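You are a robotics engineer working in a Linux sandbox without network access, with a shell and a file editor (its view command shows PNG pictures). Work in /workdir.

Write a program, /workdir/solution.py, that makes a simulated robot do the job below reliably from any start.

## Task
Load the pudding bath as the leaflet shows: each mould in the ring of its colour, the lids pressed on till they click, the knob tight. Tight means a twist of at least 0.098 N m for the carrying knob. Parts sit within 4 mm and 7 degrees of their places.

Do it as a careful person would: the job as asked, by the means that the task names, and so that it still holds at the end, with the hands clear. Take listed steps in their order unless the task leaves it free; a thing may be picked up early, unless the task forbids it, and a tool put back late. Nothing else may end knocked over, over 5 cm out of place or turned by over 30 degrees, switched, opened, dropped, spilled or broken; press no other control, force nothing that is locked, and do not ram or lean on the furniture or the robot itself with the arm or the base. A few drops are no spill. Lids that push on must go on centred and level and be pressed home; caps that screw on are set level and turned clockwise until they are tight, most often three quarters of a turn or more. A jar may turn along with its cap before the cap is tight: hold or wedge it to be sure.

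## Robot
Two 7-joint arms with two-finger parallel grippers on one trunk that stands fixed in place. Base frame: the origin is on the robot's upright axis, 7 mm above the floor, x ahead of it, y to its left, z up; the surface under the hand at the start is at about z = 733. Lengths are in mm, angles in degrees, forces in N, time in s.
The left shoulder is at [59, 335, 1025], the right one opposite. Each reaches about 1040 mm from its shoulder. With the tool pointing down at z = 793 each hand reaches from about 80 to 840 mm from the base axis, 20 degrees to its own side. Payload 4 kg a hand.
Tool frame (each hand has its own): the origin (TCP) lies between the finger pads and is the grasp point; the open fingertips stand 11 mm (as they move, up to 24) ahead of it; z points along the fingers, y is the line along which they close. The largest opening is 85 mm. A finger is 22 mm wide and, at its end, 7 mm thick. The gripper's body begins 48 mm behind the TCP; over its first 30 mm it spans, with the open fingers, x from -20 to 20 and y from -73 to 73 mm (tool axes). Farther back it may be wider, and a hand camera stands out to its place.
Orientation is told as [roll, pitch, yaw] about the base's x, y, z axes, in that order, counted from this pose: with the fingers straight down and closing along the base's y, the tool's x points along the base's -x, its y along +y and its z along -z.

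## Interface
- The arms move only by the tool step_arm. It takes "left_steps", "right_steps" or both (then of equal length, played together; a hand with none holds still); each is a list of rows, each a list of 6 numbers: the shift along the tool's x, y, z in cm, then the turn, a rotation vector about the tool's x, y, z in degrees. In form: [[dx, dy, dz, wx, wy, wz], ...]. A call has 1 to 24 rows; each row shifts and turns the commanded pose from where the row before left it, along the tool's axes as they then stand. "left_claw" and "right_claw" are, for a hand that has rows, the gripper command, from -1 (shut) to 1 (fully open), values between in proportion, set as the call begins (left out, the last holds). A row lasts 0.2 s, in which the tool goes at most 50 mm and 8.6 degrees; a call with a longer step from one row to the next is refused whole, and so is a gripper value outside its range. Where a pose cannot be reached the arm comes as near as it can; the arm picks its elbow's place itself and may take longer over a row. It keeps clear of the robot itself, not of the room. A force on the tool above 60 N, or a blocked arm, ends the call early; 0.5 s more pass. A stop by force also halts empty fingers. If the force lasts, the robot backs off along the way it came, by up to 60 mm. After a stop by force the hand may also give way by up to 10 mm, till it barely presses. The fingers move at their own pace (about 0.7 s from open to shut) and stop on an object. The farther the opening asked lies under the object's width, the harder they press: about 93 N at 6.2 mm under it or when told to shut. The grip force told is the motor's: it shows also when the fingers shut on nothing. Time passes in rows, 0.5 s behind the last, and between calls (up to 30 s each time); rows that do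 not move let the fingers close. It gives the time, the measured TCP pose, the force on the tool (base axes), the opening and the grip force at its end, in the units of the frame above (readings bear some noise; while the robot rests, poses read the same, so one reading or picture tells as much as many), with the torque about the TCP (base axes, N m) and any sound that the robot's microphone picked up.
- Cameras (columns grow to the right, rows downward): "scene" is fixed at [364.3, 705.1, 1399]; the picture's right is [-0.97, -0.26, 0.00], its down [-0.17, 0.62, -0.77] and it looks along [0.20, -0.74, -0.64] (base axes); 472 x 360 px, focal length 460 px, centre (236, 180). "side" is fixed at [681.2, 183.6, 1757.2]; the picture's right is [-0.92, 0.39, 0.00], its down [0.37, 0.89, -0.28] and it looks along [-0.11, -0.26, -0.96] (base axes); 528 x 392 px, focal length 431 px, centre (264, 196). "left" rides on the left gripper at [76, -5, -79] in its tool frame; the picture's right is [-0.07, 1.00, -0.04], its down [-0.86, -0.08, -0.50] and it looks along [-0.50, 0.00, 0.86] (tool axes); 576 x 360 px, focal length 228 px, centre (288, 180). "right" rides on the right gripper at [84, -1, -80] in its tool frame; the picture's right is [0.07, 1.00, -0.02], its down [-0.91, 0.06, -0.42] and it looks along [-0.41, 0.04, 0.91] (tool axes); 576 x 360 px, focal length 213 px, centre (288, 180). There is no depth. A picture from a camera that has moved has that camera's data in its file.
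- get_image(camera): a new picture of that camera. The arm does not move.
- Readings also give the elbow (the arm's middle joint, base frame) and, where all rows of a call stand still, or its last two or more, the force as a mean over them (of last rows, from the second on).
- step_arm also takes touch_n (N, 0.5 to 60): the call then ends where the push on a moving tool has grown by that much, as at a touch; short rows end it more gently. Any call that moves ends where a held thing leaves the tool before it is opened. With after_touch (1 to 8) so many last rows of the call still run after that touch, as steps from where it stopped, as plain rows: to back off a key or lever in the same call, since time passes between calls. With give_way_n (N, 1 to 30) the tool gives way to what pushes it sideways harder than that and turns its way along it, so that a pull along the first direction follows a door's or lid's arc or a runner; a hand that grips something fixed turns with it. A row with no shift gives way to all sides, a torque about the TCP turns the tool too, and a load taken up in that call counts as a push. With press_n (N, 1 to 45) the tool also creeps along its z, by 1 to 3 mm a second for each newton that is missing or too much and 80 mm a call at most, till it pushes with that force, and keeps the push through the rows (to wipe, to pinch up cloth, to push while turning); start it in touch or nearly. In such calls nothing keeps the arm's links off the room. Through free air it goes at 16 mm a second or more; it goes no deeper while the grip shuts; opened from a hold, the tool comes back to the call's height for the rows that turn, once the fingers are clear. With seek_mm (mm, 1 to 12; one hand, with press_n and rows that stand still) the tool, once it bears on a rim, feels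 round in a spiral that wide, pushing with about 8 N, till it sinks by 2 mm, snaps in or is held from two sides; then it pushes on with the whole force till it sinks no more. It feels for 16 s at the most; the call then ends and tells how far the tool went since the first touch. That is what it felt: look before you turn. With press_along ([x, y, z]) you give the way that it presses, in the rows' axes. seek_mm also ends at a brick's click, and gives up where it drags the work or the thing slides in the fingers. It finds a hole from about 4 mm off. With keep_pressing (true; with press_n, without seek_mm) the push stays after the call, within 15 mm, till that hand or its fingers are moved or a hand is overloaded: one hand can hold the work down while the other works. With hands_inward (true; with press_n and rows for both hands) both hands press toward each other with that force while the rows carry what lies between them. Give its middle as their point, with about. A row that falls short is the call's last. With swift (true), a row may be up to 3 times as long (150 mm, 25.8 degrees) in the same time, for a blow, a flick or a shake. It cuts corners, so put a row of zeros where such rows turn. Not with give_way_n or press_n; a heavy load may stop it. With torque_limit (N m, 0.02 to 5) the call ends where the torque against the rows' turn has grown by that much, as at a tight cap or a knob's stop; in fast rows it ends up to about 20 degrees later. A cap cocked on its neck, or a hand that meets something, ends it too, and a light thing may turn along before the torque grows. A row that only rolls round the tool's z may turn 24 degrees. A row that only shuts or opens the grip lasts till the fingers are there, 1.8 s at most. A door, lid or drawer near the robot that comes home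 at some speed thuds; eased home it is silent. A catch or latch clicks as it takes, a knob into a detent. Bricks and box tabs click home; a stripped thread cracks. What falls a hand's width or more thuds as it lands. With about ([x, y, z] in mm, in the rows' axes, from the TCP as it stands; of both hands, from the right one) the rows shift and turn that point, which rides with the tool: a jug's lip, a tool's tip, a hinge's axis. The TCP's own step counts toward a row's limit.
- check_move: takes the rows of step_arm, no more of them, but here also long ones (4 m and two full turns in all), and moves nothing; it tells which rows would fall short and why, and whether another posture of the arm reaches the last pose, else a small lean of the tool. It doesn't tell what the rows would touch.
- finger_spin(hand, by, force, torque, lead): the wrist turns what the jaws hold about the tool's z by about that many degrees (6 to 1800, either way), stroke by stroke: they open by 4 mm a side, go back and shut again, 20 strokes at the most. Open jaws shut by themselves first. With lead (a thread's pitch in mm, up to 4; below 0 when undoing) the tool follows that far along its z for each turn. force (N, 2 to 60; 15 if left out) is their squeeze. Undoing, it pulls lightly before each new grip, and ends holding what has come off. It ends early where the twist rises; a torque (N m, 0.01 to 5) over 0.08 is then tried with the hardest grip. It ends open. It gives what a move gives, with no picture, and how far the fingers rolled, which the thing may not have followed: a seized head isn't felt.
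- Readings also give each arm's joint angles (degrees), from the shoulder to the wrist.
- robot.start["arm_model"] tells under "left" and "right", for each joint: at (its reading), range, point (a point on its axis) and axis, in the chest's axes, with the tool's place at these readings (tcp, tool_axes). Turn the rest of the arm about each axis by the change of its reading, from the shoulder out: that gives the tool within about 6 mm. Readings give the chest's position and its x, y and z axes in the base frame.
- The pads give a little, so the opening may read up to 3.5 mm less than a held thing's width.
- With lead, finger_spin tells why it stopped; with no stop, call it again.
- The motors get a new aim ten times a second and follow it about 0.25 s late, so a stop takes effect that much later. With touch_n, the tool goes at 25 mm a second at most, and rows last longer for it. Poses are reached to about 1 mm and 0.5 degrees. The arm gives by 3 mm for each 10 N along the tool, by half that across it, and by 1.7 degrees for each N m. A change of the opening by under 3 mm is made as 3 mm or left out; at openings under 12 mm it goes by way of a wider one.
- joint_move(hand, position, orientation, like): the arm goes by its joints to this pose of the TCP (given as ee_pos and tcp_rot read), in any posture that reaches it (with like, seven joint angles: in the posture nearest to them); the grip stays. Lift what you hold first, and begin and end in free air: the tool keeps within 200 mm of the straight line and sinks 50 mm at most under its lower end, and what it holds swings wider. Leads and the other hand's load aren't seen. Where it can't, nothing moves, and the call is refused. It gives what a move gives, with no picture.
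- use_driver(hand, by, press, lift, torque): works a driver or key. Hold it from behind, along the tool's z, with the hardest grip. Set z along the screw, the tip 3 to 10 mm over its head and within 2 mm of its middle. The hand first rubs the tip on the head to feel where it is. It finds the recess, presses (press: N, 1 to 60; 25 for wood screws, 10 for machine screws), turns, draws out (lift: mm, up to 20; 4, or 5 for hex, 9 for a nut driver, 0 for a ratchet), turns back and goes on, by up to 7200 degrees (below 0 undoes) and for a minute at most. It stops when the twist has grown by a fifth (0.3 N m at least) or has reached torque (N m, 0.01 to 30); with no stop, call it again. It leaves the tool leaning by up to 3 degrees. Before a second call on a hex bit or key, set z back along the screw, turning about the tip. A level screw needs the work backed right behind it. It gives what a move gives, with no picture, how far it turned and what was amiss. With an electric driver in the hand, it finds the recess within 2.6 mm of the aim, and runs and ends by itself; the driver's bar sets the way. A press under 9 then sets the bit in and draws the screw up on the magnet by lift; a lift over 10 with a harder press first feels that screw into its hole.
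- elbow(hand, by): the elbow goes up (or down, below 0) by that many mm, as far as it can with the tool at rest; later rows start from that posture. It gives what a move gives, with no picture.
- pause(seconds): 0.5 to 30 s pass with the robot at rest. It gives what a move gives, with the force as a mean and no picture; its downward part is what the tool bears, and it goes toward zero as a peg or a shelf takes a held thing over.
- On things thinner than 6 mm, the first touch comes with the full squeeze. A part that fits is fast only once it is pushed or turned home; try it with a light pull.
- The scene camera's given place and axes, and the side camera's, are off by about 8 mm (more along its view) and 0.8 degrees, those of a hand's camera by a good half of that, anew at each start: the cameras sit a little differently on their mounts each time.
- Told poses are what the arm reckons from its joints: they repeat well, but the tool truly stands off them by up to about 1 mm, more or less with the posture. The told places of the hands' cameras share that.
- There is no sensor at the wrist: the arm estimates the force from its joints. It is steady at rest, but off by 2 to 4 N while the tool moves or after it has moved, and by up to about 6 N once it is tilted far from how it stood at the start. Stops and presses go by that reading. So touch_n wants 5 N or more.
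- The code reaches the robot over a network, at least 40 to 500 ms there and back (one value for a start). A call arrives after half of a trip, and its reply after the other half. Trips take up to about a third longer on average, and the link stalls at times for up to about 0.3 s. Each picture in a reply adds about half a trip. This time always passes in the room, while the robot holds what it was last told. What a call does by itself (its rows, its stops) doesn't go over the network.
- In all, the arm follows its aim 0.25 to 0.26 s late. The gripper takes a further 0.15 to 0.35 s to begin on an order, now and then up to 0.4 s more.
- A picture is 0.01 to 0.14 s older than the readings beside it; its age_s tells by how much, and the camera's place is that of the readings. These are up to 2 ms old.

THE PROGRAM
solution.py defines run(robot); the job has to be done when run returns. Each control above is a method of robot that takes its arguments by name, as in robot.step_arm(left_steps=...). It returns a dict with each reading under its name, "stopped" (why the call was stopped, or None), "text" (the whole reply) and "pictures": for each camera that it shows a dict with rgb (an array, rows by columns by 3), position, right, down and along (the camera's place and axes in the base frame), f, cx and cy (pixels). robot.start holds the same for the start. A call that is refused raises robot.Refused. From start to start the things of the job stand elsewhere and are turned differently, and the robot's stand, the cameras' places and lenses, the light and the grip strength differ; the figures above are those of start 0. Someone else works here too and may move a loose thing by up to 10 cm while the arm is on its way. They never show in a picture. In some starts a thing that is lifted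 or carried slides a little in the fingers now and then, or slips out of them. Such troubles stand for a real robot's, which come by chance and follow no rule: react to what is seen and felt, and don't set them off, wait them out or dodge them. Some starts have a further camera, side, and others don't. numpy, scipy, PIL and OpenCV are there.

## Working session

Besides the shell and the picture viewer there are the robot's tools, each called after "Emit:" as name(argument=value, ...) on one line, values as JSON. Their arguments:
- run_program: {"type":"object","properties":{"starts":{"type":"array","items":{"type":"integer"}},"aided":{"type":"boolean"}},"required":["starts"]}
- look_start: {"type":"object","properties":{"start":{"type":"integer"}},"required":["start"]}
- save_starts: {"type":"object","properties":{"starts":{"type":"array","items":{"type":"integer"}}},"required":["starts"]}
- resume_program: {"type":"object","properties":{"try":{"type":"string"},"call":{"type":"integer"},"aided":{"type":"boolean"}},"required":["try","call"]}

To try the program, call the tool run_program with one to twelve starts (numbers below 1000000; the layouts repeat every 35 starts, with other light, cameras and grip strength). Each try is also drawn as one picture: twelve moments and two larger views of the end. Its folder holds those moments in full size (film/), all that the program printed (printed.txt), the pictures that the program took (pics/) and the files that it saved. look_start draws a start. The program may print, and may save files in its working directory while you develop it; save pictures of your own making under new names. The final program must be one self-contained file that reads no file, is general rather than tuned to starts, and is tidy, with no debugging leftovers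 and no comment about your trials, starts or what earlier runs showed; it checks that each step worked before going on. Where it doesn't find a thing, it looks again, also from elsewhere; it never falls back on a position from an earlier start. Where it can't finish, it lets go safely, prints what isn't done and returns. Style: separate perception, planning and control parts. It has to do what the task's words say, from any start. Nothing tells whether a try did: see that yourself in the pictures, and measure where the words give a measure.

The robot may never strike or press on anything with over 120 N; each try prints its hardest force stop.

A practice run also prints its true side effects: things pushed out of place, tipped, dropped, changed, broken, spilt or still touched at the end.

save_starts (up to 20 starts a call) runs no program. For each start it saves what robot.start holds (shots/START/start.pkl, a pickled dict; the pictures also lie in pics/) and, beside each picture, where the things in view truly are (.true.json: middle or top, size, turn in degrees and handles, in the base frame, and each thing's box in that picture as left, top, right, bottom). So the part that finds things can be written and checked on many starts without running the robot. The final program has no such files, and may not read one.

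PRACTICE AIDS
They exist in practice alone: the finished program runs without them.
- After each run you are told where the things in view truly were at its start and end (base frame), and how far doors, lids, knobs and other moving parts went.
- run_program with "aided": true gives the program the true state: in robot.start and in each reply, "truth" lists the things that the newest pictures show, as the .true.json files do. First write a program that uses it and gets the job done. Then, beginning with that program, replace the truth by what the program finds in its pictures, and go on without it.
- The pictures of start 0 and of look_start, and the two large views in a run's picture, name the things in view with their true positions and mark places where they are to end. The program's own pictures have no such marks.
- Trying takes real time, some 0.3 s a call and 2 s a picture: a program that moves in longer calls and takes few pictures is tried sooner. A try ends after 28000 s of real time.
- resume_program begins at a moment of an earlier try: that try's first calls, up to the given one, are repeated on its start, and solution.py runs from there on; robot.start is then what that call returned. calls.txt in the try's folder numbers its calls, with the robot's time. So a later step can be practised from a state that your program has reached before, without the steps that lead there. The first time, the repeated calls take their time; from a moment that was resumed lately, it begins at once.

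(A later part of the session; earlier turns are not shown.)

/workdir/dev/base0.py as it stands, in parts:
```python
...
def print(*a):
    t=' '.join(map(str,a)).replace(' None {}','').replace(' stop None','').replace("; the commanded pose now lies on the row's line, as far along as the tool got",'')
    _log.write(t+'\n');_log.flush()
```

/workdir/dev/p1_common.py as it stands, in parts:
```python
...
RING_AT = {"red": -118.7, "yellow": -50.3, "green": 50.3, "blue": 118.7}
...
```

```bash
cd /workdir/dev && grep -n "RING_AT =" p*.py && cat > meas.py <<'EOF'
import numpy as np
from lib import RING_AT
D={20:([624,18,-88],[624,17],[[620,131],[622,66],[624,-31],[628,-96]]),
21:([595,127,-84],[594,127],[[583,237],[591,173],[600,79],[606,17]]),
22:([648,62,-88],[648,61],[[643,172],[646,109],[650,14],[651,-50]]),
23:([642,57,-93],[641,56],[[646,170],[644,104],[639,8],[636,-59]]),
24:([660,-139,-98],[659,-139],[[677,-23],[667,-90],[652,-188],[643,-255]]),
25:([618,62,-88],[616,61],[[611,172],[616,109],[618,15],[622,-50]]),
26:([662,33,-90],[662,32],[[663,151],[663,84],[662,-19],[662,-87]]),
27:([640,-22,-87],[638,-23],[[632,85],[637,24],[641,-70],[645,-133]]),
28:([676,24,-86],[675,23],[[667,143],[671,74],[678,-26],[683,-96]]),
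29:([674,23,-81],[673,23],[[656,134],[667,70],[679,-24],[689,-87]]),
30:([637,9,-95],[637,9],[[646,124],[641,58],[633,-41],[629,-109]]),
31:([611,-20,-69],[610,-21],[[571,84],[594,24],[627,-66],[650,-126]])}
x=np.array(list(RING_AT.values()))
for k,(p,r,m) in D.items():
    m=np.array(m,float);s=np.linalg.norm(m[0]-m[3])/abs(x[0]-x[3]);a=np.radians(p[2])
    ideal=np.array(p[:2])+s*x[:,None]*[np.cos(a),np.sin(a)]
    print(k,'rack off %.1f'%np.hypot(r[0]-p[0],r[1]-p[1]),'moulds off',np.linalg.norm(m-ideal,axis=1).round(1))
EOF
python meas.py
```

```text
p1_common.py:32:RING_AT = {"red": -118.7, "yellow": -50.3, "green": 50.3, "blue": 118.7}
20 rack off 1.0 moulds off [0.5 0.3 1.9 0.5]
21 rack off 1.0 moulds off [0.4 1.1 1.4 0.6]
22 rack off 1.0 moulds off [1.5 0.4 1.  1.3]
23 rack off 1.4 moulds off [2.5 1.6 0.7 1.5]
24 rack off 1.0 moulds off [0.7 0.2 1.1 0.7]
25 rack off 2.2 moulds off [3.3 0.4 1.6 0.9]
26 rack off 1.0 moulds off [1.4 1.2 1.6 1. ]
27 rack off 2.2 moulds off [3.1 0.6 2.3 2.1]
28 rack off 1.4 moulds off [0.8 1.6 1.7 1.5]
29 rack off 1.0 moulds off [0.8 0.5 2.4 2.5]
30 rack off 0.0 moulds off [1.8 0.4 0.8 2.7]
31 rack off 1.4 moulds off [0.8 0.4 1.9 1.7]
```

View /workdir/runs/045_start27/film.png

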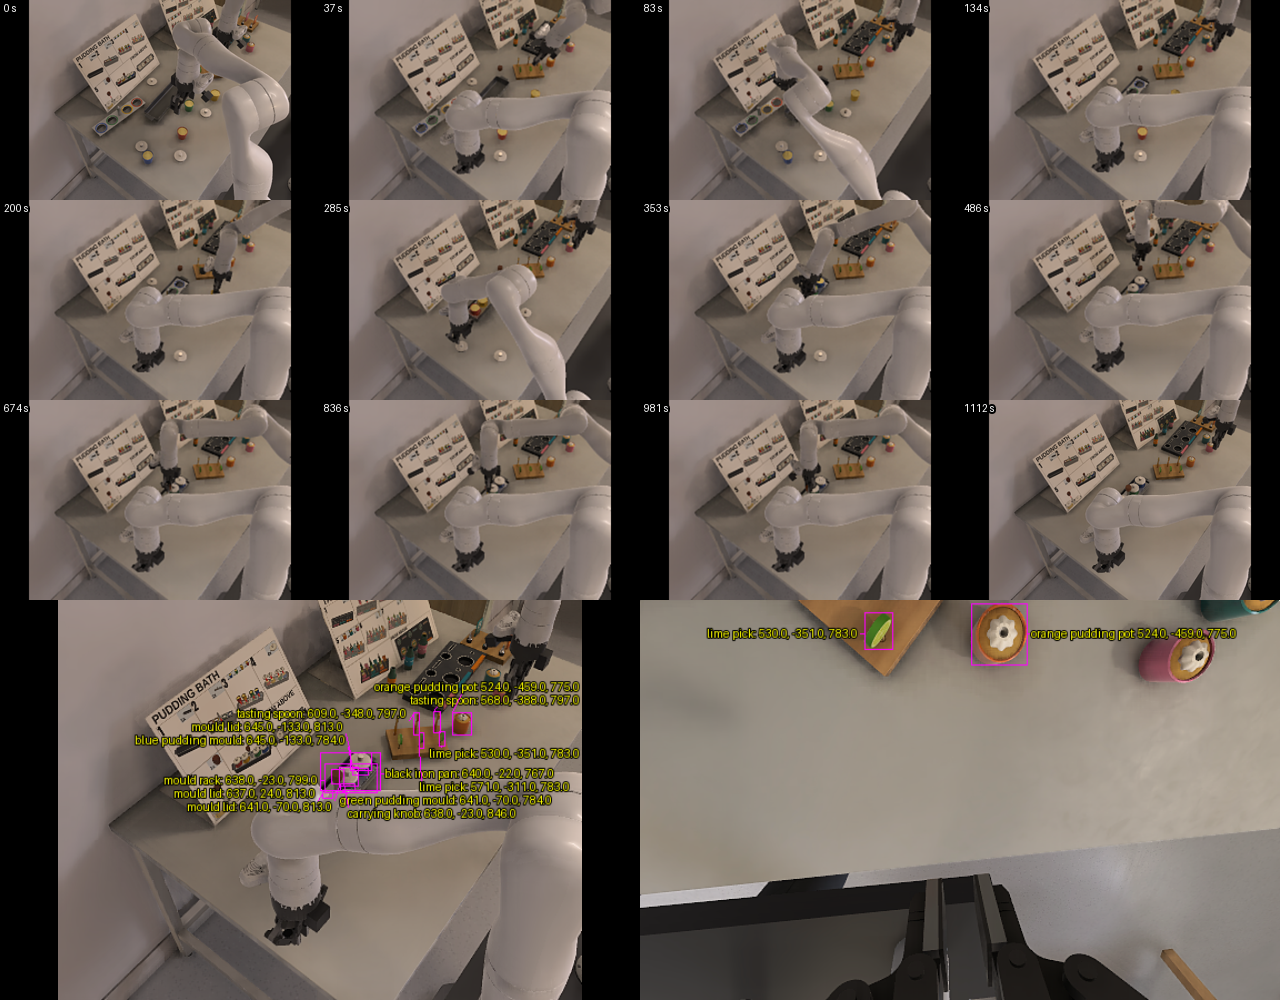

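Emit:
run_program(starts=[32,33,34,55,56,57,58,59,60,61,62,63])

```text
start 32: the program ran to its end; ended at 936 s after 513 calls; force stops 0; side effects: none; picture: runs/046_start32/film.png
truly, at the start (base frame, mm): black iron pan middle [595.0, 131.0, 755.0], turned -79.0 degrees; mould rack middle [727.0, 142.0, 781.0], turned -93.0 degrees; red pudding mould middle [413.0, 241.0, 759.0], turned -70.0 degrees; yellow pudding mould middle [390.0, 46.0, 759.0], turned 106.0 degrees; green pudding mould middle [478.0, -84.0, 759.0], turned -82.0 degrees; blue pudding mould middle [499.0, 23.0, 759.0], turned -63.0 degrees; mould lid middle [414.0, -45.0, 748.0], turned 153.0 degrees; mould lid middle [411.0, 316.0, 748.0], turned 106.0 degrees; mould lid middle [730.0, -151.0, 748.0], turned 11.0 degrees; mould lid middle [593.0, -148.0, 748.0], turned 76.0 degrees; carrying knob middle [475.0, 126.0, 749.0], turned 98.0 degrees; lime pick middle [542.0, -237.0, 769.0], turned -112.0 degrees; lime pick middle [592.0, -257.0, 769.0], turned -112.0 degrees; tasting spoon middle [522.0, -286.0, 781.0], turned -112.0 degrees; tasting spoon middle [572.0, -306.0, 781.0], turned -112.0 degrees; lime pick middle [641.0, -277.0, 769.0], turned -112.0 degrees
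truly, at the end (base frame, mm): black iron pan middle [595.0, 131.0, 755.0], turned -79.0 degrees; mould rack middle [595.0, 131.0, 787.0], turned -79.0 degrees; red pudding mould middle [573.0, 238.0, 771.0], turned -72.0 degrees; yellow pudding mould middle [585.0, 175.0, 771.0], turned 109.0 degrees; green pudding mould middle [604.0, 85.0, 771.0], turned -78.0 degrees; blue pudding mould middle [616.0, 23.0, 771.0], turned -63.0 degrees; mould lid middle [585.0, 175.0, 801.0], turned 156.0 degrees; mould lid middle [573.0, 238.0, 801.0], turned 104.0 degrees; mould lid middle [616.0, 23.0, 801.0], turned 33.0 degrees; mould lid middle [604.0, 85.0, 801.0], turned 94.0 degrees; carrying knob middle [595.0, 131.0, 833.0], turned 108.0 degrees; orange pudding pot middle [473.0, -464.0, 762.0], turned -54.0 degrees; tasting spoon middle [522.0, -286.0, 781.0], turned -112.0 degrees; pink pudding pot middle [496.0, -528.0, 762.0], turned -103.0 degrees; tasting spoon middle [572.0, -306.0, 781.0], turned -112.0 degrees; lime pick middle [542.0, -237.0, 769.0], turned -112.0 degrees
The pudding bath is loaded.

start 33: the program ran to its end; ended at 912 s after 480 calls; force stops 0; side effects: none; picture: runs/046_start33/film.png
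truly, at the start (base frame, mm): black iron pan middle [606.0, 82.0, 757.0], turned -97.0 degrees; mould rack middle [729.0, 68.0, 787.0], turned -88.0 degrees; red pudding mould middle [716.0, 272.0, 763.0], turned 33.0 degrees; yellow pudding mould middle [329.0, 17.0, 763.0], turned 151.0 degrees; green pudding mould middle [383.0, 119.0, 763.0], turned -43.0 degrees; blue pudding mould middle [435.0, 45.0, 763.0], turned 0.0 degrees; mould lid middle [517.0, 201.0, 750.0], turned -174.0 degrees; mould lid middle [548.0, 359.0, 750.0], turned -168.0 degrees; mould lid middle [875.0, -203.0, 750.0], turned -60.0 degrees; mould lid middle [628.0, -150.0, 750.0], turned -22.0 degrees; carrying knob middle [749.0, -168.0, 751.0], turned -76.0 degrees; lime pick middle [563.0, -262.0, 771.0], turned -76.0 degrees; lime pick middle [510.0, -275.0, 771.0], turned -76.0 degrees; lime pick middle [616.0, -249.0, 771.0], turned -76.0 degrees; tasting spoon middle [523.0, -324.0, 783.0], turned -76.0 degrees; tasting spoon middle [576.0, -311.0, 783.0], turned -76.0 degrees
truly, at the end (base frame, mm): black iron pan middle [606.0, 82.0, 757.0], turned -97.0 degrees; mould rack middle [605.0, 83.0, 793.0], turned -97.0 degrees; red pudding mould middle [619.0, 202.0, 776.0], turned -22.0 degrees; yellow pudding mould middle [612.0, 135.0, 776.0], turned 151.0 degrees; green pudding mould middle [599.0, 34.0, 776.0], turned -53.0 degrees; blue pudding mould middle [591.0, -38.0, 776.0], turned -2.0 degrees; mould lid middle [619.0, 202.0, 808.0], turned -169.0 degrees; mould lid middle [612.0, 135.0, 808.0], turned 143.0 degrees; mould lid middle [591.0, -38.0, 808.0], turned -62.0 degrees; mould lid middle [599.0, 34.0, 808.0], turned 11.0 degrees; carrying knob middle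 [605.0, 83.0, 844.0], turned 148.0 degrees; tasting spoon middle [523.0, -324.0, 783.0], turned -76.0 degrees; orange pudding pot middle [493.0, -450.0, 762.0], turned -42.0 degrees; lime pick middle [510.0, -275.0, 771.0], turned -76.0 degrees; tasting spoon middle [576.0, -311.0, 783.0], turned -76.0 degrees; lime pick middle [563.0, -262.0, 771.0], turned -76.0 degrees
The pudding bath is loaded.

start 34: the program ran to its end; ended at 1114 s after 519 calls; force stops 0; side effects: none; picture: runs/046_start34/film.png
truly, at the start (base frame, mm): black iron pan middle [661.0, -3.0, 761.0], turned 89.0 degrees; mould rack middle [775.0, 87.0, 789.0], turned -88.0 degrees; red pudding mould middle [441.0, -185.0, 766.0], turned 26.0 degrees; yellow pudding mould middle [476.0, 39.0, 766.0], turned -85.0 degrees; green pudding mould middle [626.0, 218.0, 766.0], turned 115.0 degrees; blue pudding mould middle [656.0, 330.0, 766.0], turned -130.0 degrees; mould lid middle [808.0, -266.0, 754.0], turned 64.0 degrees; mould lid middle [418.0, 316.0, 754.0], turned 84.0 degrees; mould lid middle [522.0, -32.0, 754.0], turned 85.0 degrees; mould lid middle [567.0, -163.0, 754.0], turned 11.0 degrees; carrying knob middle [547.0, 91.0, 755.0], turned 85.0 degrees; lime pick middle [565.0, -301.0, 775.0], turned -79.0 degrees; tasting spoon middle [576.0, -350.0, 787.0], turned -79.0 degrees; lime pick middle [618.0, -290.0, 775.0], turned -78.0 degrees; tasting spoon middle [629.0, -340.0, 787.0], turned -79.0 degrees; lime pick middle [672.0, -279.0, 775.0], turned -79.0 degrees
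truly, at the end (base frame, mm): black iron pan middle [661.0, -3.0, 761.0], turned 89.0 degrees; mould rack middle [660.0, -4.0, 795.0], turned -91.0 degrees; red pudding mould middle [662.0, 112.0, 779.0], turned 55.0 degrees; yellow pudding mould middle [661.0, 45.0, 779.0], turned -91.0 degrees; green pudding mould middle [660.0, -53.0, 779.0], turned 80.0 degrees; blue pudding mould middle [658.0, -121.0, 779.0], turned -179.0 degrees; mould lid middle [660.0, -53.0, 810.0], turned 88.0 degrees; mould lid middle [658.0, -121.0, 810.0], turned 55.0 degrees; mould lid middle [662.0, 112.0, 810.0], turned 102.0 degrees; mould lid middle [661.0, 45.0, 810.0], turned 32.0 degrees; carrying knob middle [660.0, -4.0, 845.0], turned 87.0 degrees; orange pudding pot middle [534.0, -450.0, 765.0], turned -93.0 degrees; tasting spoon middle [576.0, -350.0, 787.0], turned -79.0 degrees; lime pick middle [565.0, -301.0, 775.0], turned -79.0 degrees; tasting spoon middle [629.0, -340.0, 787.0], turned -79.0 degrees; lime pick middle [618.0, -290.0, 775.0], turned -78.0 degrees
The pudding bath is loaded.

start 55: the program ran to its end; ended at 1135 s after 567 calls; force stops 0; side effects: none; picture: runs/046_start55/film.png
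truly, at the start (base frame, mm): black iron pan middle [624.0, 18.0, 758.0], turned -88.0 degrees; mould rack middle [739.0, 4.0, 785.0], turned -87.0 degrees; red pudding mould middle [616.0, -199.0, 763.0], turned 66.0 degrees; yellow pudding mould middle [496.0, -169.0, 763.0], turned -118.0 degrees; green pudding mould middle [447.0, 196.0, 763.0], turned 129.0 degrees; blue pudding mould middle [508.0, -82.0, 763.0], turned -122.0 degrees; mould lid middle [710.0, 358.0, 751.0], turned 175.0 degrees; mould lid middle [673.0, 255.0, 751.0], turned 105.0 degrees; mould lid middle [749.0, -279.0, 751.0], turned 160.0 degrees; mould lid middle [468.0, 78.0, 751.0], turned 32.0 degrees; carrying knob middle [461.0, -324.0, 752.0], turned 158.0 degrees; lime pick middle [547.0, -354.0, 773.0], turned -55.0 degrees; lime pick middle [592.0, -324.0, 773.0], turned -55.0 degrees; lime pick middle [638.0, -291.0, 773.0], turned -55.0 degrees; tasting spoon middle [577.0, -399.0, 786.0], turned -55.0 degrees; tasting spoon middle [623.0, -367.0, 786.0], turned -55.0 degrees
truly, at the end (base frame, mm): black iron pan middle [623.0, 18.0, 758.0], turned -89.0 degrees; mould rack middle [622.0, 18.0, 791.0], turned -89.0 degrees; red pudding mould middle [619.0, 131.0, 775.0], turned 62.0 degrees; yellow pudding mould middle [622.0, 67.0, 775.0], turned -92.0 degrees; green pudding mould middle [624.0, -31.0, 775.0], turned 105.0 degrees; blue pudding mould middle [626.0, -97.0, 775.0], turned -110.0 degrees; mould lid middle [626.0, -97.0, 806.0], turned 136.0 degrees; mould lid middle [619.0, 131.0, 806.0], turned 94.0 degrees; mould lid middle [624.0, -31.0, 806.0], turned -173.0 degrees; mould lid middle [622.0, 67.0, 806.0], turned 27.0 degrees; carrying knob middle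 [622.0, 18.0, 840.0], turned -135.0 degrees; lime pick middle [547.0, -354.0, 773.0], turned -55.0 degrees; tasting spoon middle [577.0, -399.0, 786.0], turned -55.0 degrees; orange pudding pot middle [514.0, -531.0, 766.0], turned -35.0 degrees; lime pick middle [592.0, -324.0, 773.0], turned -55.0 degrees; tasting spoon middle [623.0, -367.0, 786.0], turned -55.0 degrees
Mishap: the red mould slipped out of the fingers.
The pudding bath is loaded.

start 56: the program ran to its end; ended at 1063 s after 548 calls; force stops 0; side effects: none; picture: runs/046_start56/film.png
truly, at the start (base frame, mm): black iron pan middle [595.0, 127.0, 763.0], turned -84.0 degrees; mould rack middle [730.0, 133.0, 789.0], turned -81.0 degrees; red pudding mould middle [423.0, 213.0, 768.0], turned 22.0 degrees; yellow pudding mould middle [460.0, -27.0, 768.0], turned -37.0 degrees; green pudding mould middle [423.0, 56.0, 768.0], turned 46.0 degrees; blue pudding mould middle [634.0, 328.0, 768.0], turned -156.0 degrees; mould lid middle [702.0, 354.0, 756.0], turned 137.0 degrees; mould lid middle [327.0, 189.0, 756.0], turned -112.0 degrees; mould lid middle [781.0, -88.0, 756.0], turned -97.0 degrees; mould lid middle [606.0, -142.0, 756.0], turned -46.0 degrees; carrying knob middle [392.0, -135.0, 757.0], turned 95.0 degrees; lime pick middle [608.0, -251.0, 777.0], turned -66.0 degrees; lime pick middle [559.0, -272.0, 777.0], turned -66.0 degrees; lime pick middle [510.0, -294.0, 777.0], turned -66.0 degrees; tasting spoon middle [630.0, -300.0, 790.0], turned -66.0 degrees; tasting spoon middle [580.0, -322.0, 790.0], turned -66.0 degrees
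truly, at the end (base frame, mm): black iron pan middle [595.0, 127.0, 763.0], turned -84.0 degrees; mould rack middle [595.0, 127.0, 795.0], turned -85.0 degrees; red pudding mould middle [584.0, 237.0, 780.0], turned 30.0 degrees; yellow pudding mould middle [591.0, 172.0, 780.0], turned -31.0 degrees; green pudding mould middle [598.0, 80.0, 780.0], turned 49.0 degrees; blue pudding mould middle [605.0, 16.0, 780.0], turned 143.0 degrees; mould lid middle [584.0, 237.0, 810.0], turned 125.0 degrees; mould lid middle [591.0, 172.0, 810.0], turned -120.0 degrees; mould lid middle [605.0, 16.0, 810.0], turned -126.0 degrees; mould lid middle [598.0, 80.0, 810.0], turned -19.0 degrees; carrying knob middle [595.0, 127.0, 842.0], turned -2.0 degrees; tasting spoon middle [531.0, -343.0, 790.0], turned -66.0 degrees; orange pudding pot middle [501.0, -429.0, 771.0], turned -63.0 degrees; lime pick middle [510.0, -294.0, 777.0], turned -66.0 degrees; tasting spoon middle [580.0, -322.0, 790.0], turned -66.0 degrees; lime pick middle [559.0, -272.0, 777.0], turned -66.0 degrees
The pudding bath is loaded.

start 57: the program ran to its end; ended at 944 s after 481 calls; force stops 0; side effects: none; picture: runs/046_start57/film.png
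truly, at the start (base frame, mm): black iron pan middle [648.0, 61.0, 756.0], turned -88.0 degrees; mould rack middle [752.0, 79.0, 783.0], turned -87.0 degrees; red pudding mould middle [361.0, 114.0, 761.0], turned 74.0 degrees; yellow pudding mould middle [554.0, 148.0, 761.0], turned -71.0 degrees; green pudding mould middle [445.0, -118.0, 761.0], turned -14.0 degrees; blue pudding mould middle [448.0, 113.0, 761.0], turned 171.0 degrees; mould lid middle [425.0, 270.0, 749.0], turned -142.0 degrees; mould lid middle [694.0, 299.0, 749.0], turned 80.0 degrees; mould lid middle [708.0, -153.0, 749.0], turned -99.0 degrees; mould lid middle [619.0, -218.0, 749.0], turned -135.0 degrees; carrying knob middle [788.0, -209.0, 750.0], turned 16.0 degrees; lime pick middle [584.0, -299.0, 771.0], turned -96.0 degrees; tasting spoon middle [579.0, -351.0, 784.0], turned -96.0 degrees; lime pick middle [639.0, -305.0, 771.0], turned -96.0 degrees; tasting spoon middle [635.0, -356.0, 784.0], turned -96.0 degrees; spoon caddy middle [638.0, -328.0, 746.0], turned -96.0 degrees
truly, at the end (base frame, mm): black iron pan middle [647.0, 61.0, 756.0], turned -90.0 degrees; mould rack middle [645.0, 62.0, 788.0], turned -90.0 degrees; red pudding mould middle [645.0, 174.0, 773.0], turned 85.0 degrees; yellow pudding mould middle [645.0, 108.0, 773.0], turned -94.0 degrees; green pudding mould middle [645.0, 15.0, 773.0], turned 4.0 degrees; blue pudding mould middle [645.0, -49.0, 773.0], turned 163.0 degrees; mould lid middle [645.0, -49.0, 803.0], turned -167.0 degrees; mould lid middle [645.0, 174.0, 803.0], turned 72.0 degrees; mould lid middle [645.0, 108.0, 803.0], turned -63.0 degrees; mould lid middle [645.0, 15.0, 803.0], turned -106.0 degrees; carrying knob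 middle [645.0, 62.0, 836.0], turned -32.0 degrees; orange pudding pot middle [510.0, -474.0, 764.0], turned -53.0 degrees; tasting spoon middle [579.0, -351.0, 784.0], turned -96.0 degrees; lime pick middle [584.0, -299.0, 771.0], turned -96.0 degrees; tasting spoon middle [635.0, -356.0, 784.0], turned -96.0 degrees; pink pudding pot middle [527.0, -579.0, 764.0], turned -119.0 degrees
The pudding bath is loaded.

start 58: the program ran to its end; ended at 922 s after 499 calls; force stops 0; side effects: none; picture: runs/046_start58/film.png
truly, at the start (base frame, mm): black iron pan middle [642.0, 57.0, 760.0], turned -93.0 degrees; mould rack middle [745.0, 72.0, 788.0], turned -94.0 degrees; red pudding mould middle [797.0, -209.0, 765.0], turned 138.0 degrees; yellow pudding mould middle [608.0, 335.0, 765.0], turned -33.0 degrees; green pudding mould middle [560.0, 191.0, 765.0], turned 100.0 degrees; blue pudding mould middle [545.0, 28.0, 765.0], turned 67.0 degrees; mould lid middle [454.0, 149.0, 753.0], turned -178.0 degrees; mould lid middle [435.0, 39.0, 753.0], turned 17.0 degrees; mould lid middle [470.0, -116.0, 753.0], turned 26.0 degrees; mould lid middle [563.0, -178.0, 753.0], turned -162.0 degrees; carrying knob middle [456.0, 307.0, 754.0], turned 41.0 degrees; lime pick middle [576.0, -315.0, 774.0], turned -67.0 degrees; lime pick middle [626.0, -293.0, 774.0], turned -66.0 degrees; lime pick middle [677.0, -271.0, 774.0], turned -67.0 degrees; tasting spoon middle [597.0, -362.0, 787.0], turned -67.0 degrees; tasting spoon middle [647.0, -340.0, 787.0], turned -67.0 degrees
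truly, at the end (base frame, mm): black iron pan middle [642.0, 57.0, 760.0], turned -93.0 degrees; mould rack middle [641.0, 57.0, 793.0], turned -93.0 degrees; red pudding mould middle [647.0, 171.0, 777.0], turned -164.0 degrees; green pudding mould middle [637.0, 9.0, 777.0], turned 69.0 degrees; blue pudding mould middle [636.0, -59.0, 777.0], turned 71.0 degrees; mould lid middle [647.0, 171.0, 808.0], turned -175.0 degrees; mould lid middle [643.0, 105.0, 808.0], turned 15.0 degrees; mould lid middle [636.0, -59.0, 808.0], turned 21.0 degrees; mould lid middle [637.0, 9.0, 808.0], turned -142.0 degrees; carrying knob middle [641.0, 57.0, 842.0], turned -130.0 degrees; orange pudding pot middle [469.0, -434.0, 766.0], turned -145.0 degrees; lime pick middle [576.0, -315.0, 774.0], turned -67.0 degrees; tasting spoon middle [597.0, -362.0, 787.0], turned -67.0 degrees; pink pudding pot middle [458.0, -573.0, 766.0], turned -82.0 degrees; lime pick middle [626.0, -293.0, 774.0], turned -66.0 degrees; tasting spoon middle [647.0, -340.0, 787.0], turned -67.0 degrees
Mishap: the views of the rack do not agree.
The pudding bath is loaded.

start 59: the program ran to its end; ended at 950 s after 453 calls; force stops 0; side effects: none; picture: runs/046_start59/film.png
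truly, at the start (base frame, mm): black iron pan middle [660.0, -139.0, 755.0], turned 82.0 degrees; mould rack middle [769.0, -132.0, 783.0], turned -97.0 degrees; red pudding mould middle [525.0, -206.0, 760.0], turned -151.0 degrees; yellow pudding mould middle [690.0, 113.0, 760.0], turned 175.0 degrees; green pudding mould middle [419.0, -156.0, 760.0], turned -150.0 degrees; blue pudding mould middle [501.0, -90.0, 760.0], turned 46.0 degrees; mould lid middle [544.0, 59.0, 748.0], turned -32.0 degrees; mould lid middle [570.0, -45.0, 748.0], turned 78.0 degrees; mould lid middle [350.0, -284.0, 748.0], turned 138.0 degrees; mould lid middle [540.0, -404.0, 748.0], turned 32.0 degrees; carrying knob middle [665.0, -397.0, 749.0], turned 84.0 degrees; lime pick middle [566.0, -502.0, 770.0], turned -105.0 degrees; tasting spoon middle [550.0, -555.0, 784.0], turned -105.0 degrees; lime pick middle [618.0, -518.0, 770.0], turned -105.0 degrees; tasting spoon middle [605.0, -570.0, 784.0], turned -105.0 degrees; lime pick middle [675.0, -533.0, 770.0], turned -105.0 degrees
truly, at the end (base frame, mm): black iron pan middle [660.0, -139.0, 755.0], turned 82.0 degrees; mould rack middle [660.0, -139.0, 789.0], turned -99.0 degrees; red pudding mould middle [676.0, -24.0, 773.0], turned -146.0 degrees; yellow pudding mould middle [667.0, -91.0, 773.0], turned 140.0 degrees; green pudding mould middle [653.0, -188.0, 773.0], turned -146.0 degrees; blue pudding mould middle [643.0, -254.0, 773.0], turned 53.0 degrees; mould lid middle [667.0, -91.0, 804.0], turned -40.0 degrees; mould lid middle [676.0, -24.0, 804.0], turned 74.0 degrees; mould lid middle [643.0, -254.0, 804.0], turned 135.0 degrees; mould lid middle [653.0, -188.0, 804.0], turned 86.0 degrees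; carrying knob middle [660.0, -139.0, 839.0], turned 93.0 degrees; lime pick middle [566.0, -502.0, 770.0], turned -105.0 degrees; orange pudding pot middle [456.0, -612.0, 761.0], turned -48.0 degrees; lime pick middle [618.0, -518.0, 770.0], turned -105.0 degrees; tasting spoon middle [605.0, -570.0, 784.0], turned -105.0 degrees; spoon caddy middle [613.0, -541.0, 745.0], turned -105.0 degrees
The pudding bath is loaded.

start 60: the program ran to its end; ended at 1312 s after 667 calls; force stops 0; side effects: none; picture: runs/046_start60/film.png
truly, at the start (base frame, mm): black iron pan middle [618.0, 62.0, 753.0], turned -88.0 degrees; mould rack middle [750.0, 39.0, 780.0], turned -99.0 degrees; red pudding mould middle [512.0, -42.0, 758.0], turned -53.0 degrees; yellow pudding mould middle [749.0, 323.0, 758.0], turned 0.0 degrees; green pudding mould middle [490.0, 91.0, 758.0], turned 31.0 degrees; blue pudding mould middle [401.0, -67.0, 758.0], turned -101.0 degrees; mould lid middle [474.0, 216.0, 747.0], turned 170.0 degrees; mould lid middle [678.0, 299.0, 747.0], turned -101.0 degrees; mould lid middle [418.0, -175.0, 747.0], turned -22.0 degrees; mould lid middle [728.0, -152.0, 747.0], turned -52.0 degrees; carrying knob middle [834.0, -185.0, 747.0], turned -129.0 degrees; lime pick middle [534.0, -259.0, 770.0], turned -96.0 degrees; lime pick middle [592.0, -265.0, 770.0], turned -96.0 degrees; tasting spoon middle [528.0, -316.0, 783.0], turned -96.0 degrees; tasting spoon middle [586.0, -322.0, 783.0], turned -96.0 degrees; lime pick middle [649.0, -274.0, 770.0], turned -96.0 degrees
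truly, at the end (base frame, mm): black iron pan middle [618.0, 62.0, 753.0], turned -88.0 degrees; mould rack middle [618.0, 62.0, 786.0], turned -89.0 degrees; red pudding mould middle [615.0, 174.0, 770.0], turned -31.0 degrees; yellow pudding mould middle [617.0, 109.0, 770.0], turned -63.0 degrees; green pudding mould middle [619.0, 15.0, 770.0], turned 20.0 degrees; blue pudding mould middle [622.0, -49.0, 770.0], turned -97.0 degrees; mould lid middle [617.0, 109.0, 800.0], turned 145.0 degrees; mould lid middle [615.0, 174.0, 800.0], turned -109.0 degrees; mould lid middle [622.0, -49.0, 800.0], turned -17.0 degrees; mould lid middle [619.0, 15.0, 800.0], turned -72.0 degrees; carrying knob middle [618.0, 62.0, 833.0], turned 54.0 degrees; orange pudding pot middle [485.0, -450.0, 758.0], turned -129.0 degrees; tasting spoon middle [528.0, -316.0, 783.0], turned -96.0 degrees; pink pudding pot middle [460.0, -543.0, 758.0], turned -150.0 degrees; lime pick middle [534.0, -259.0, 770.0], turned -96.0 degrees; tasting spoon middle [586.0, -322.0, 783.0], turned -96.0 degrees
Mishap: the yellow mould slipped out of the fingers.
The pudding bath is loaded.

start 61: the program ran to its end; ended at 898 s after 463 calls; force stops 0; side effects: wb green was dropped, not set down; picture: runs/046_start61/film.png
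truly, at the start (base frame, mm): black iron pan middle [662.0, 33.0, 766.0], turned -90.0 degrees; mould rack middle [774.0, 49.0, 795.0], turned -87.0 degrees; red pudding mould middle [569.0, -19.0, 772.0], turned 138.0 degrees; yellow pudding mould middle [428.0, -76.0, 772.0], turned -133.0 degrees; green pudding mould middle [382.0, 105.0, 772.0], turned 48.0 degrees; blue pudding mould middle [563.0, 73.0, 772.0], turned 50.0 degrees; mould lid middle [860.0, -197.0, 759.0], turned 114.0 degrees; mould lid middle [468.0, 9.0, 759.0], turned 6.0 degrees; mould lid middle [511.0, -238.0, 759.0], turned 12.0 degrees; mould lid middle [754.0, -234.0, 759.0], turned -26.0 degrees; carrying knob middle [445.0, 208.0, 760.0], turned -167.0 degrees; lime pick middle [575.0, -369.0, 781.0], turned -41.0 degrees; lime pick middle [615.0, -324.0, 781.0], turned -41.0 degrees; lime pick middle [652.0, -282.0, 781.0], turned -41.0 degrees; tasting spoon middle [653.0, -360.0, 794.0], turned -41.0 degrees; tasting spoon middle [616.0, -402.0, 794.0], turned -41.0 degrees
truly, at the end (base frame, mm): black iron pan middle [662.0, 33.0, 766.0], turned -90.0 degrees; mould rack middle [663.0, 33.0, 801.0], turned -90.0 degrees; red pudding mould middle [662.0, 153.0, 785.0], turned 151.0 degrees; yellow pudding mould middle [663.0, 83.0, 785.0], turned -125.0 degrees; green pudding mould middle [378.0, 93.0, 772.0], turned 43.0 degrees; blue pudding mould middle [563.0, 73.0, 772.0], turned 50.0 degrees; mould lid middle [860.0, -197.0, 759.0], turned 114.0 degrees; mould lid middle [468.0, 9.0, 759.0], turned 6.0 degrees; mould lid middle [511.0, -238.0, 759.0], turned 12.0 degrees; mould lid middle [754.0, -234.0, 759.0], turned -26.0 degrees; carrying knob middle [445.0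, 208.0, 760.0], turned -167.0 degrees; lime pick middle [575.0, -369.0, 781.0], turned -41.0 degrees; tasting spoon middle [616.0, -402.0, 794.0], turned -41.0 degrees; orange pudding pot middle [549.0, -534.0, 770.0], turned -34.0 degrees; lime pick middle [615.0, -324.0, 781.0], turned -41.0 degrees; tasting spoon middle [653.0, -360.0, 794.0], turned -41.0 degrees
Mishap: the green mould slipped out of the fingers.
Mishap: no green mould is to be seen.
Mishap: no green mould is to be seen.
Mishap: no green mould is to be seen.
Mishap: no green mould is to be seen.
Mishap: no green mould is to be seen.
Mishap: no green mould is to be seen.
Mishap: no green mould is to be seen.
Not done: green mould into its ring; blue mould into its ring; lid onto the red mould; lid onto the yellow mould; lid onto the green mould; lid onto the blue mould; knob onto the post; knob tight; rack square in the pan.

start 62: the program ran to its end; ended at 1170 s after 497 calls; force stops 0; side effects: none; picture: runs/046_start62/film.png
truly, at the start (base frame, mm): black iron pan middle [640.0, -22.0, 767.0], turned -87.0 degrees; mould rack middle [757.0, 206.0, 793.0], turned 83.0 degrees; red pudding mould middle [458.0, 106.0, 771.0], turned -105.0 degrees; yellow pudding mould middle [461.0, -184.0, 771.0], turned -15.0 degrees; green pudding mould middle [526.0, -45.0, 771.0], turned 169.0 degrees; blue pudding mould middle [503.0, 296.0, 771.0], turned -37.0 degrees; mould lid middle [786.0, -72.0, 760.0], turned -129.0 degrees; mould lid middle [404.0, 194.0, 760.0], turned 14.0 degrees; mould lid middle [568.0, 264.0, 760.0], turned -89.0 degrees; mould lid middle [445.0, -75.0, 760.0], turned -143.0 degrees; carrying knob middle [724.0, -245.0, 761.0],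 turned -1.0 degrees; lime pick middle [530.0, -351.0, 783.0], turned -45.0 degrees; lime pick middle [571.0, -311.0, 783.0], turned -45.0 degrees; lime pick middle [611.0, -270.0, 783.0], turned -45.0 degrees; tasting spoon middle [568.0, -388.0, 797.0], turned -45.0 degrees; tasting spoon middle [609.0, -348.0, 797.0], turned -45.0 degrees
truly, at the end (base frame, mm): black iron pan middle [640.0, -22.0, 767.0], turned -87.0 degrees; mould rack middle [640.0, -22.0, 799.0], turned -87.0 degrees; red pudding mould middle [633.0, 88.0, 784.0], turned -98.0 degrees; yellow pudding mould middle [638.0, 25.0, 784.0], turned 15.0 degrees; green pudding mould middle [642.0, -69.0, 784.0], turned 176.0 degrees; blue pudding mould middle [646.0, -130.0, 784.0], turned -65.0 degrees; mould lid middle [638.0, 25.0, 813.0], turned -118.0 degrees; mould lid middle [646.0, -130.0, 813.0], turned -17.0 degrees; mould lid middle [633.0, 88.0, 813.0], turned -103.0 degrees; mould lid middle [642.0, -69.0, 813.0], turned -138.0 degrees; carrying knob middle [640.0, -22.0, 846.0], turned 43.0 degrees; lime pick middle [530.0, -351.0, 783.0], turned -45.0 degrees; tasting spoon middle [568.0, -388.0, 797.0], turned -45.0 degrees; orange pudding pot middle [524.0, -459.0, 775.0], turned -135.0 degrees; lime pick middle [571.0, -311.0, 783.0], turned -45.0 degrees; tasting spoon middle [609.0, -348.0, 797.0], turned -45.0 degrees
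The pudding bath is loaded.

start 63: the program ran to its end; ended at 1129 s after 503 calls; force stops 0; side effects: none; picture: runs/046_start63/film.png
truly, at the start (base frame, mm): black iron pan middle [676.0, 24.0, 754.0], turned -86.0 degrees; mould rack middle [789.0, 29.0, 783.0], turned -84.0 degrees; red pudding mould middle [445.0, 46.0, 759.0], turned 15.0 degrees; yellow pudding mould middle [569.0, 43.0, 759.0], turned -157.0 degrees; green pudding mould middle [515.0, -106.0, 759.0], turned 47.0 degrees; blue pudding mould middle [727.0, 280.0, 759.0], turned 65.0 degrees; mould lid middle [552.0, 214.0, 747.0], turned 128.0 degrees; mould lid middle [483.0, 276.0, 747.0], turned 25.0 degrees; mould lid middle [639.0, -208.0, 747.0], turned 84.0 degrees; mould lid middle [853.0, -272.0, 747.0], turned 20.0 degrees; carrying knob middle [771.0, -222.0, 748.0], turned 126.0 degrees; lime pick middle [667.0, -334.0, 768.0], turned -76.0 degrees; tasting spoon middle [678.0, -387.0, 781.0], turned -76.0 degrees; lime pick middle [719.0, -323.0, 768.0], turned -76.0 degrees; tasting spoon middle [732.0, -374.0, 781.0], turned -76.0 degrees; orange pudding pot middle [590.0, -497.0, 760.0], turned -93.0 degrees
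truly, at the end (base frame, mm): black iron pan middle [676.0, 24.0, 754.0], turned -86.0 degrees; mould rack middle [675.0, 24.0, 789.0], turned -86.0 degrees; red pudding mould middle [665.0, 144.0, 772.0], turned 27.0 degrees; yellow pudding mould middle [671.0, 75.0, 772.0], turned -170.0 degrees; green pudding mould middle [678.0, -27.0, 772.0], turned 63.0 degrees; blue pudding mould middle [684.0, -95.0, 772.0], turned 30.0 degrees; mould lid middle [665.0, 144.0, 805.0], turned 129.0 degrees; mould lid middle [671.0, 75.0, 805.0], turned -8.0 degrees; mould lid middle [678.0, -27.0, 805.0], turned 109.0 degrees; mould lid middle [684.0, -95.0, 805.0], turned 52.0 degrees; carrying knob middle [675.0, 24.0, 840.0], turned -89.0 degrees; orange pudding pot middle [590.0, -497.0, 760.0], turned -93.0 degrees; lime pick middle [667.0, -334.0, 768.0], turned -76.0 degrees; pink pudding pot middle [593.0, -570.0, 760.0], turned -91.0 degrees; tasting spoon middle [678.0, -387.0, 781.0], turned -76.0 degrees; lime pick middle [719.0, -323.0, 768.0], turned -76.0 degrees
The pudding bath is loaded.
```

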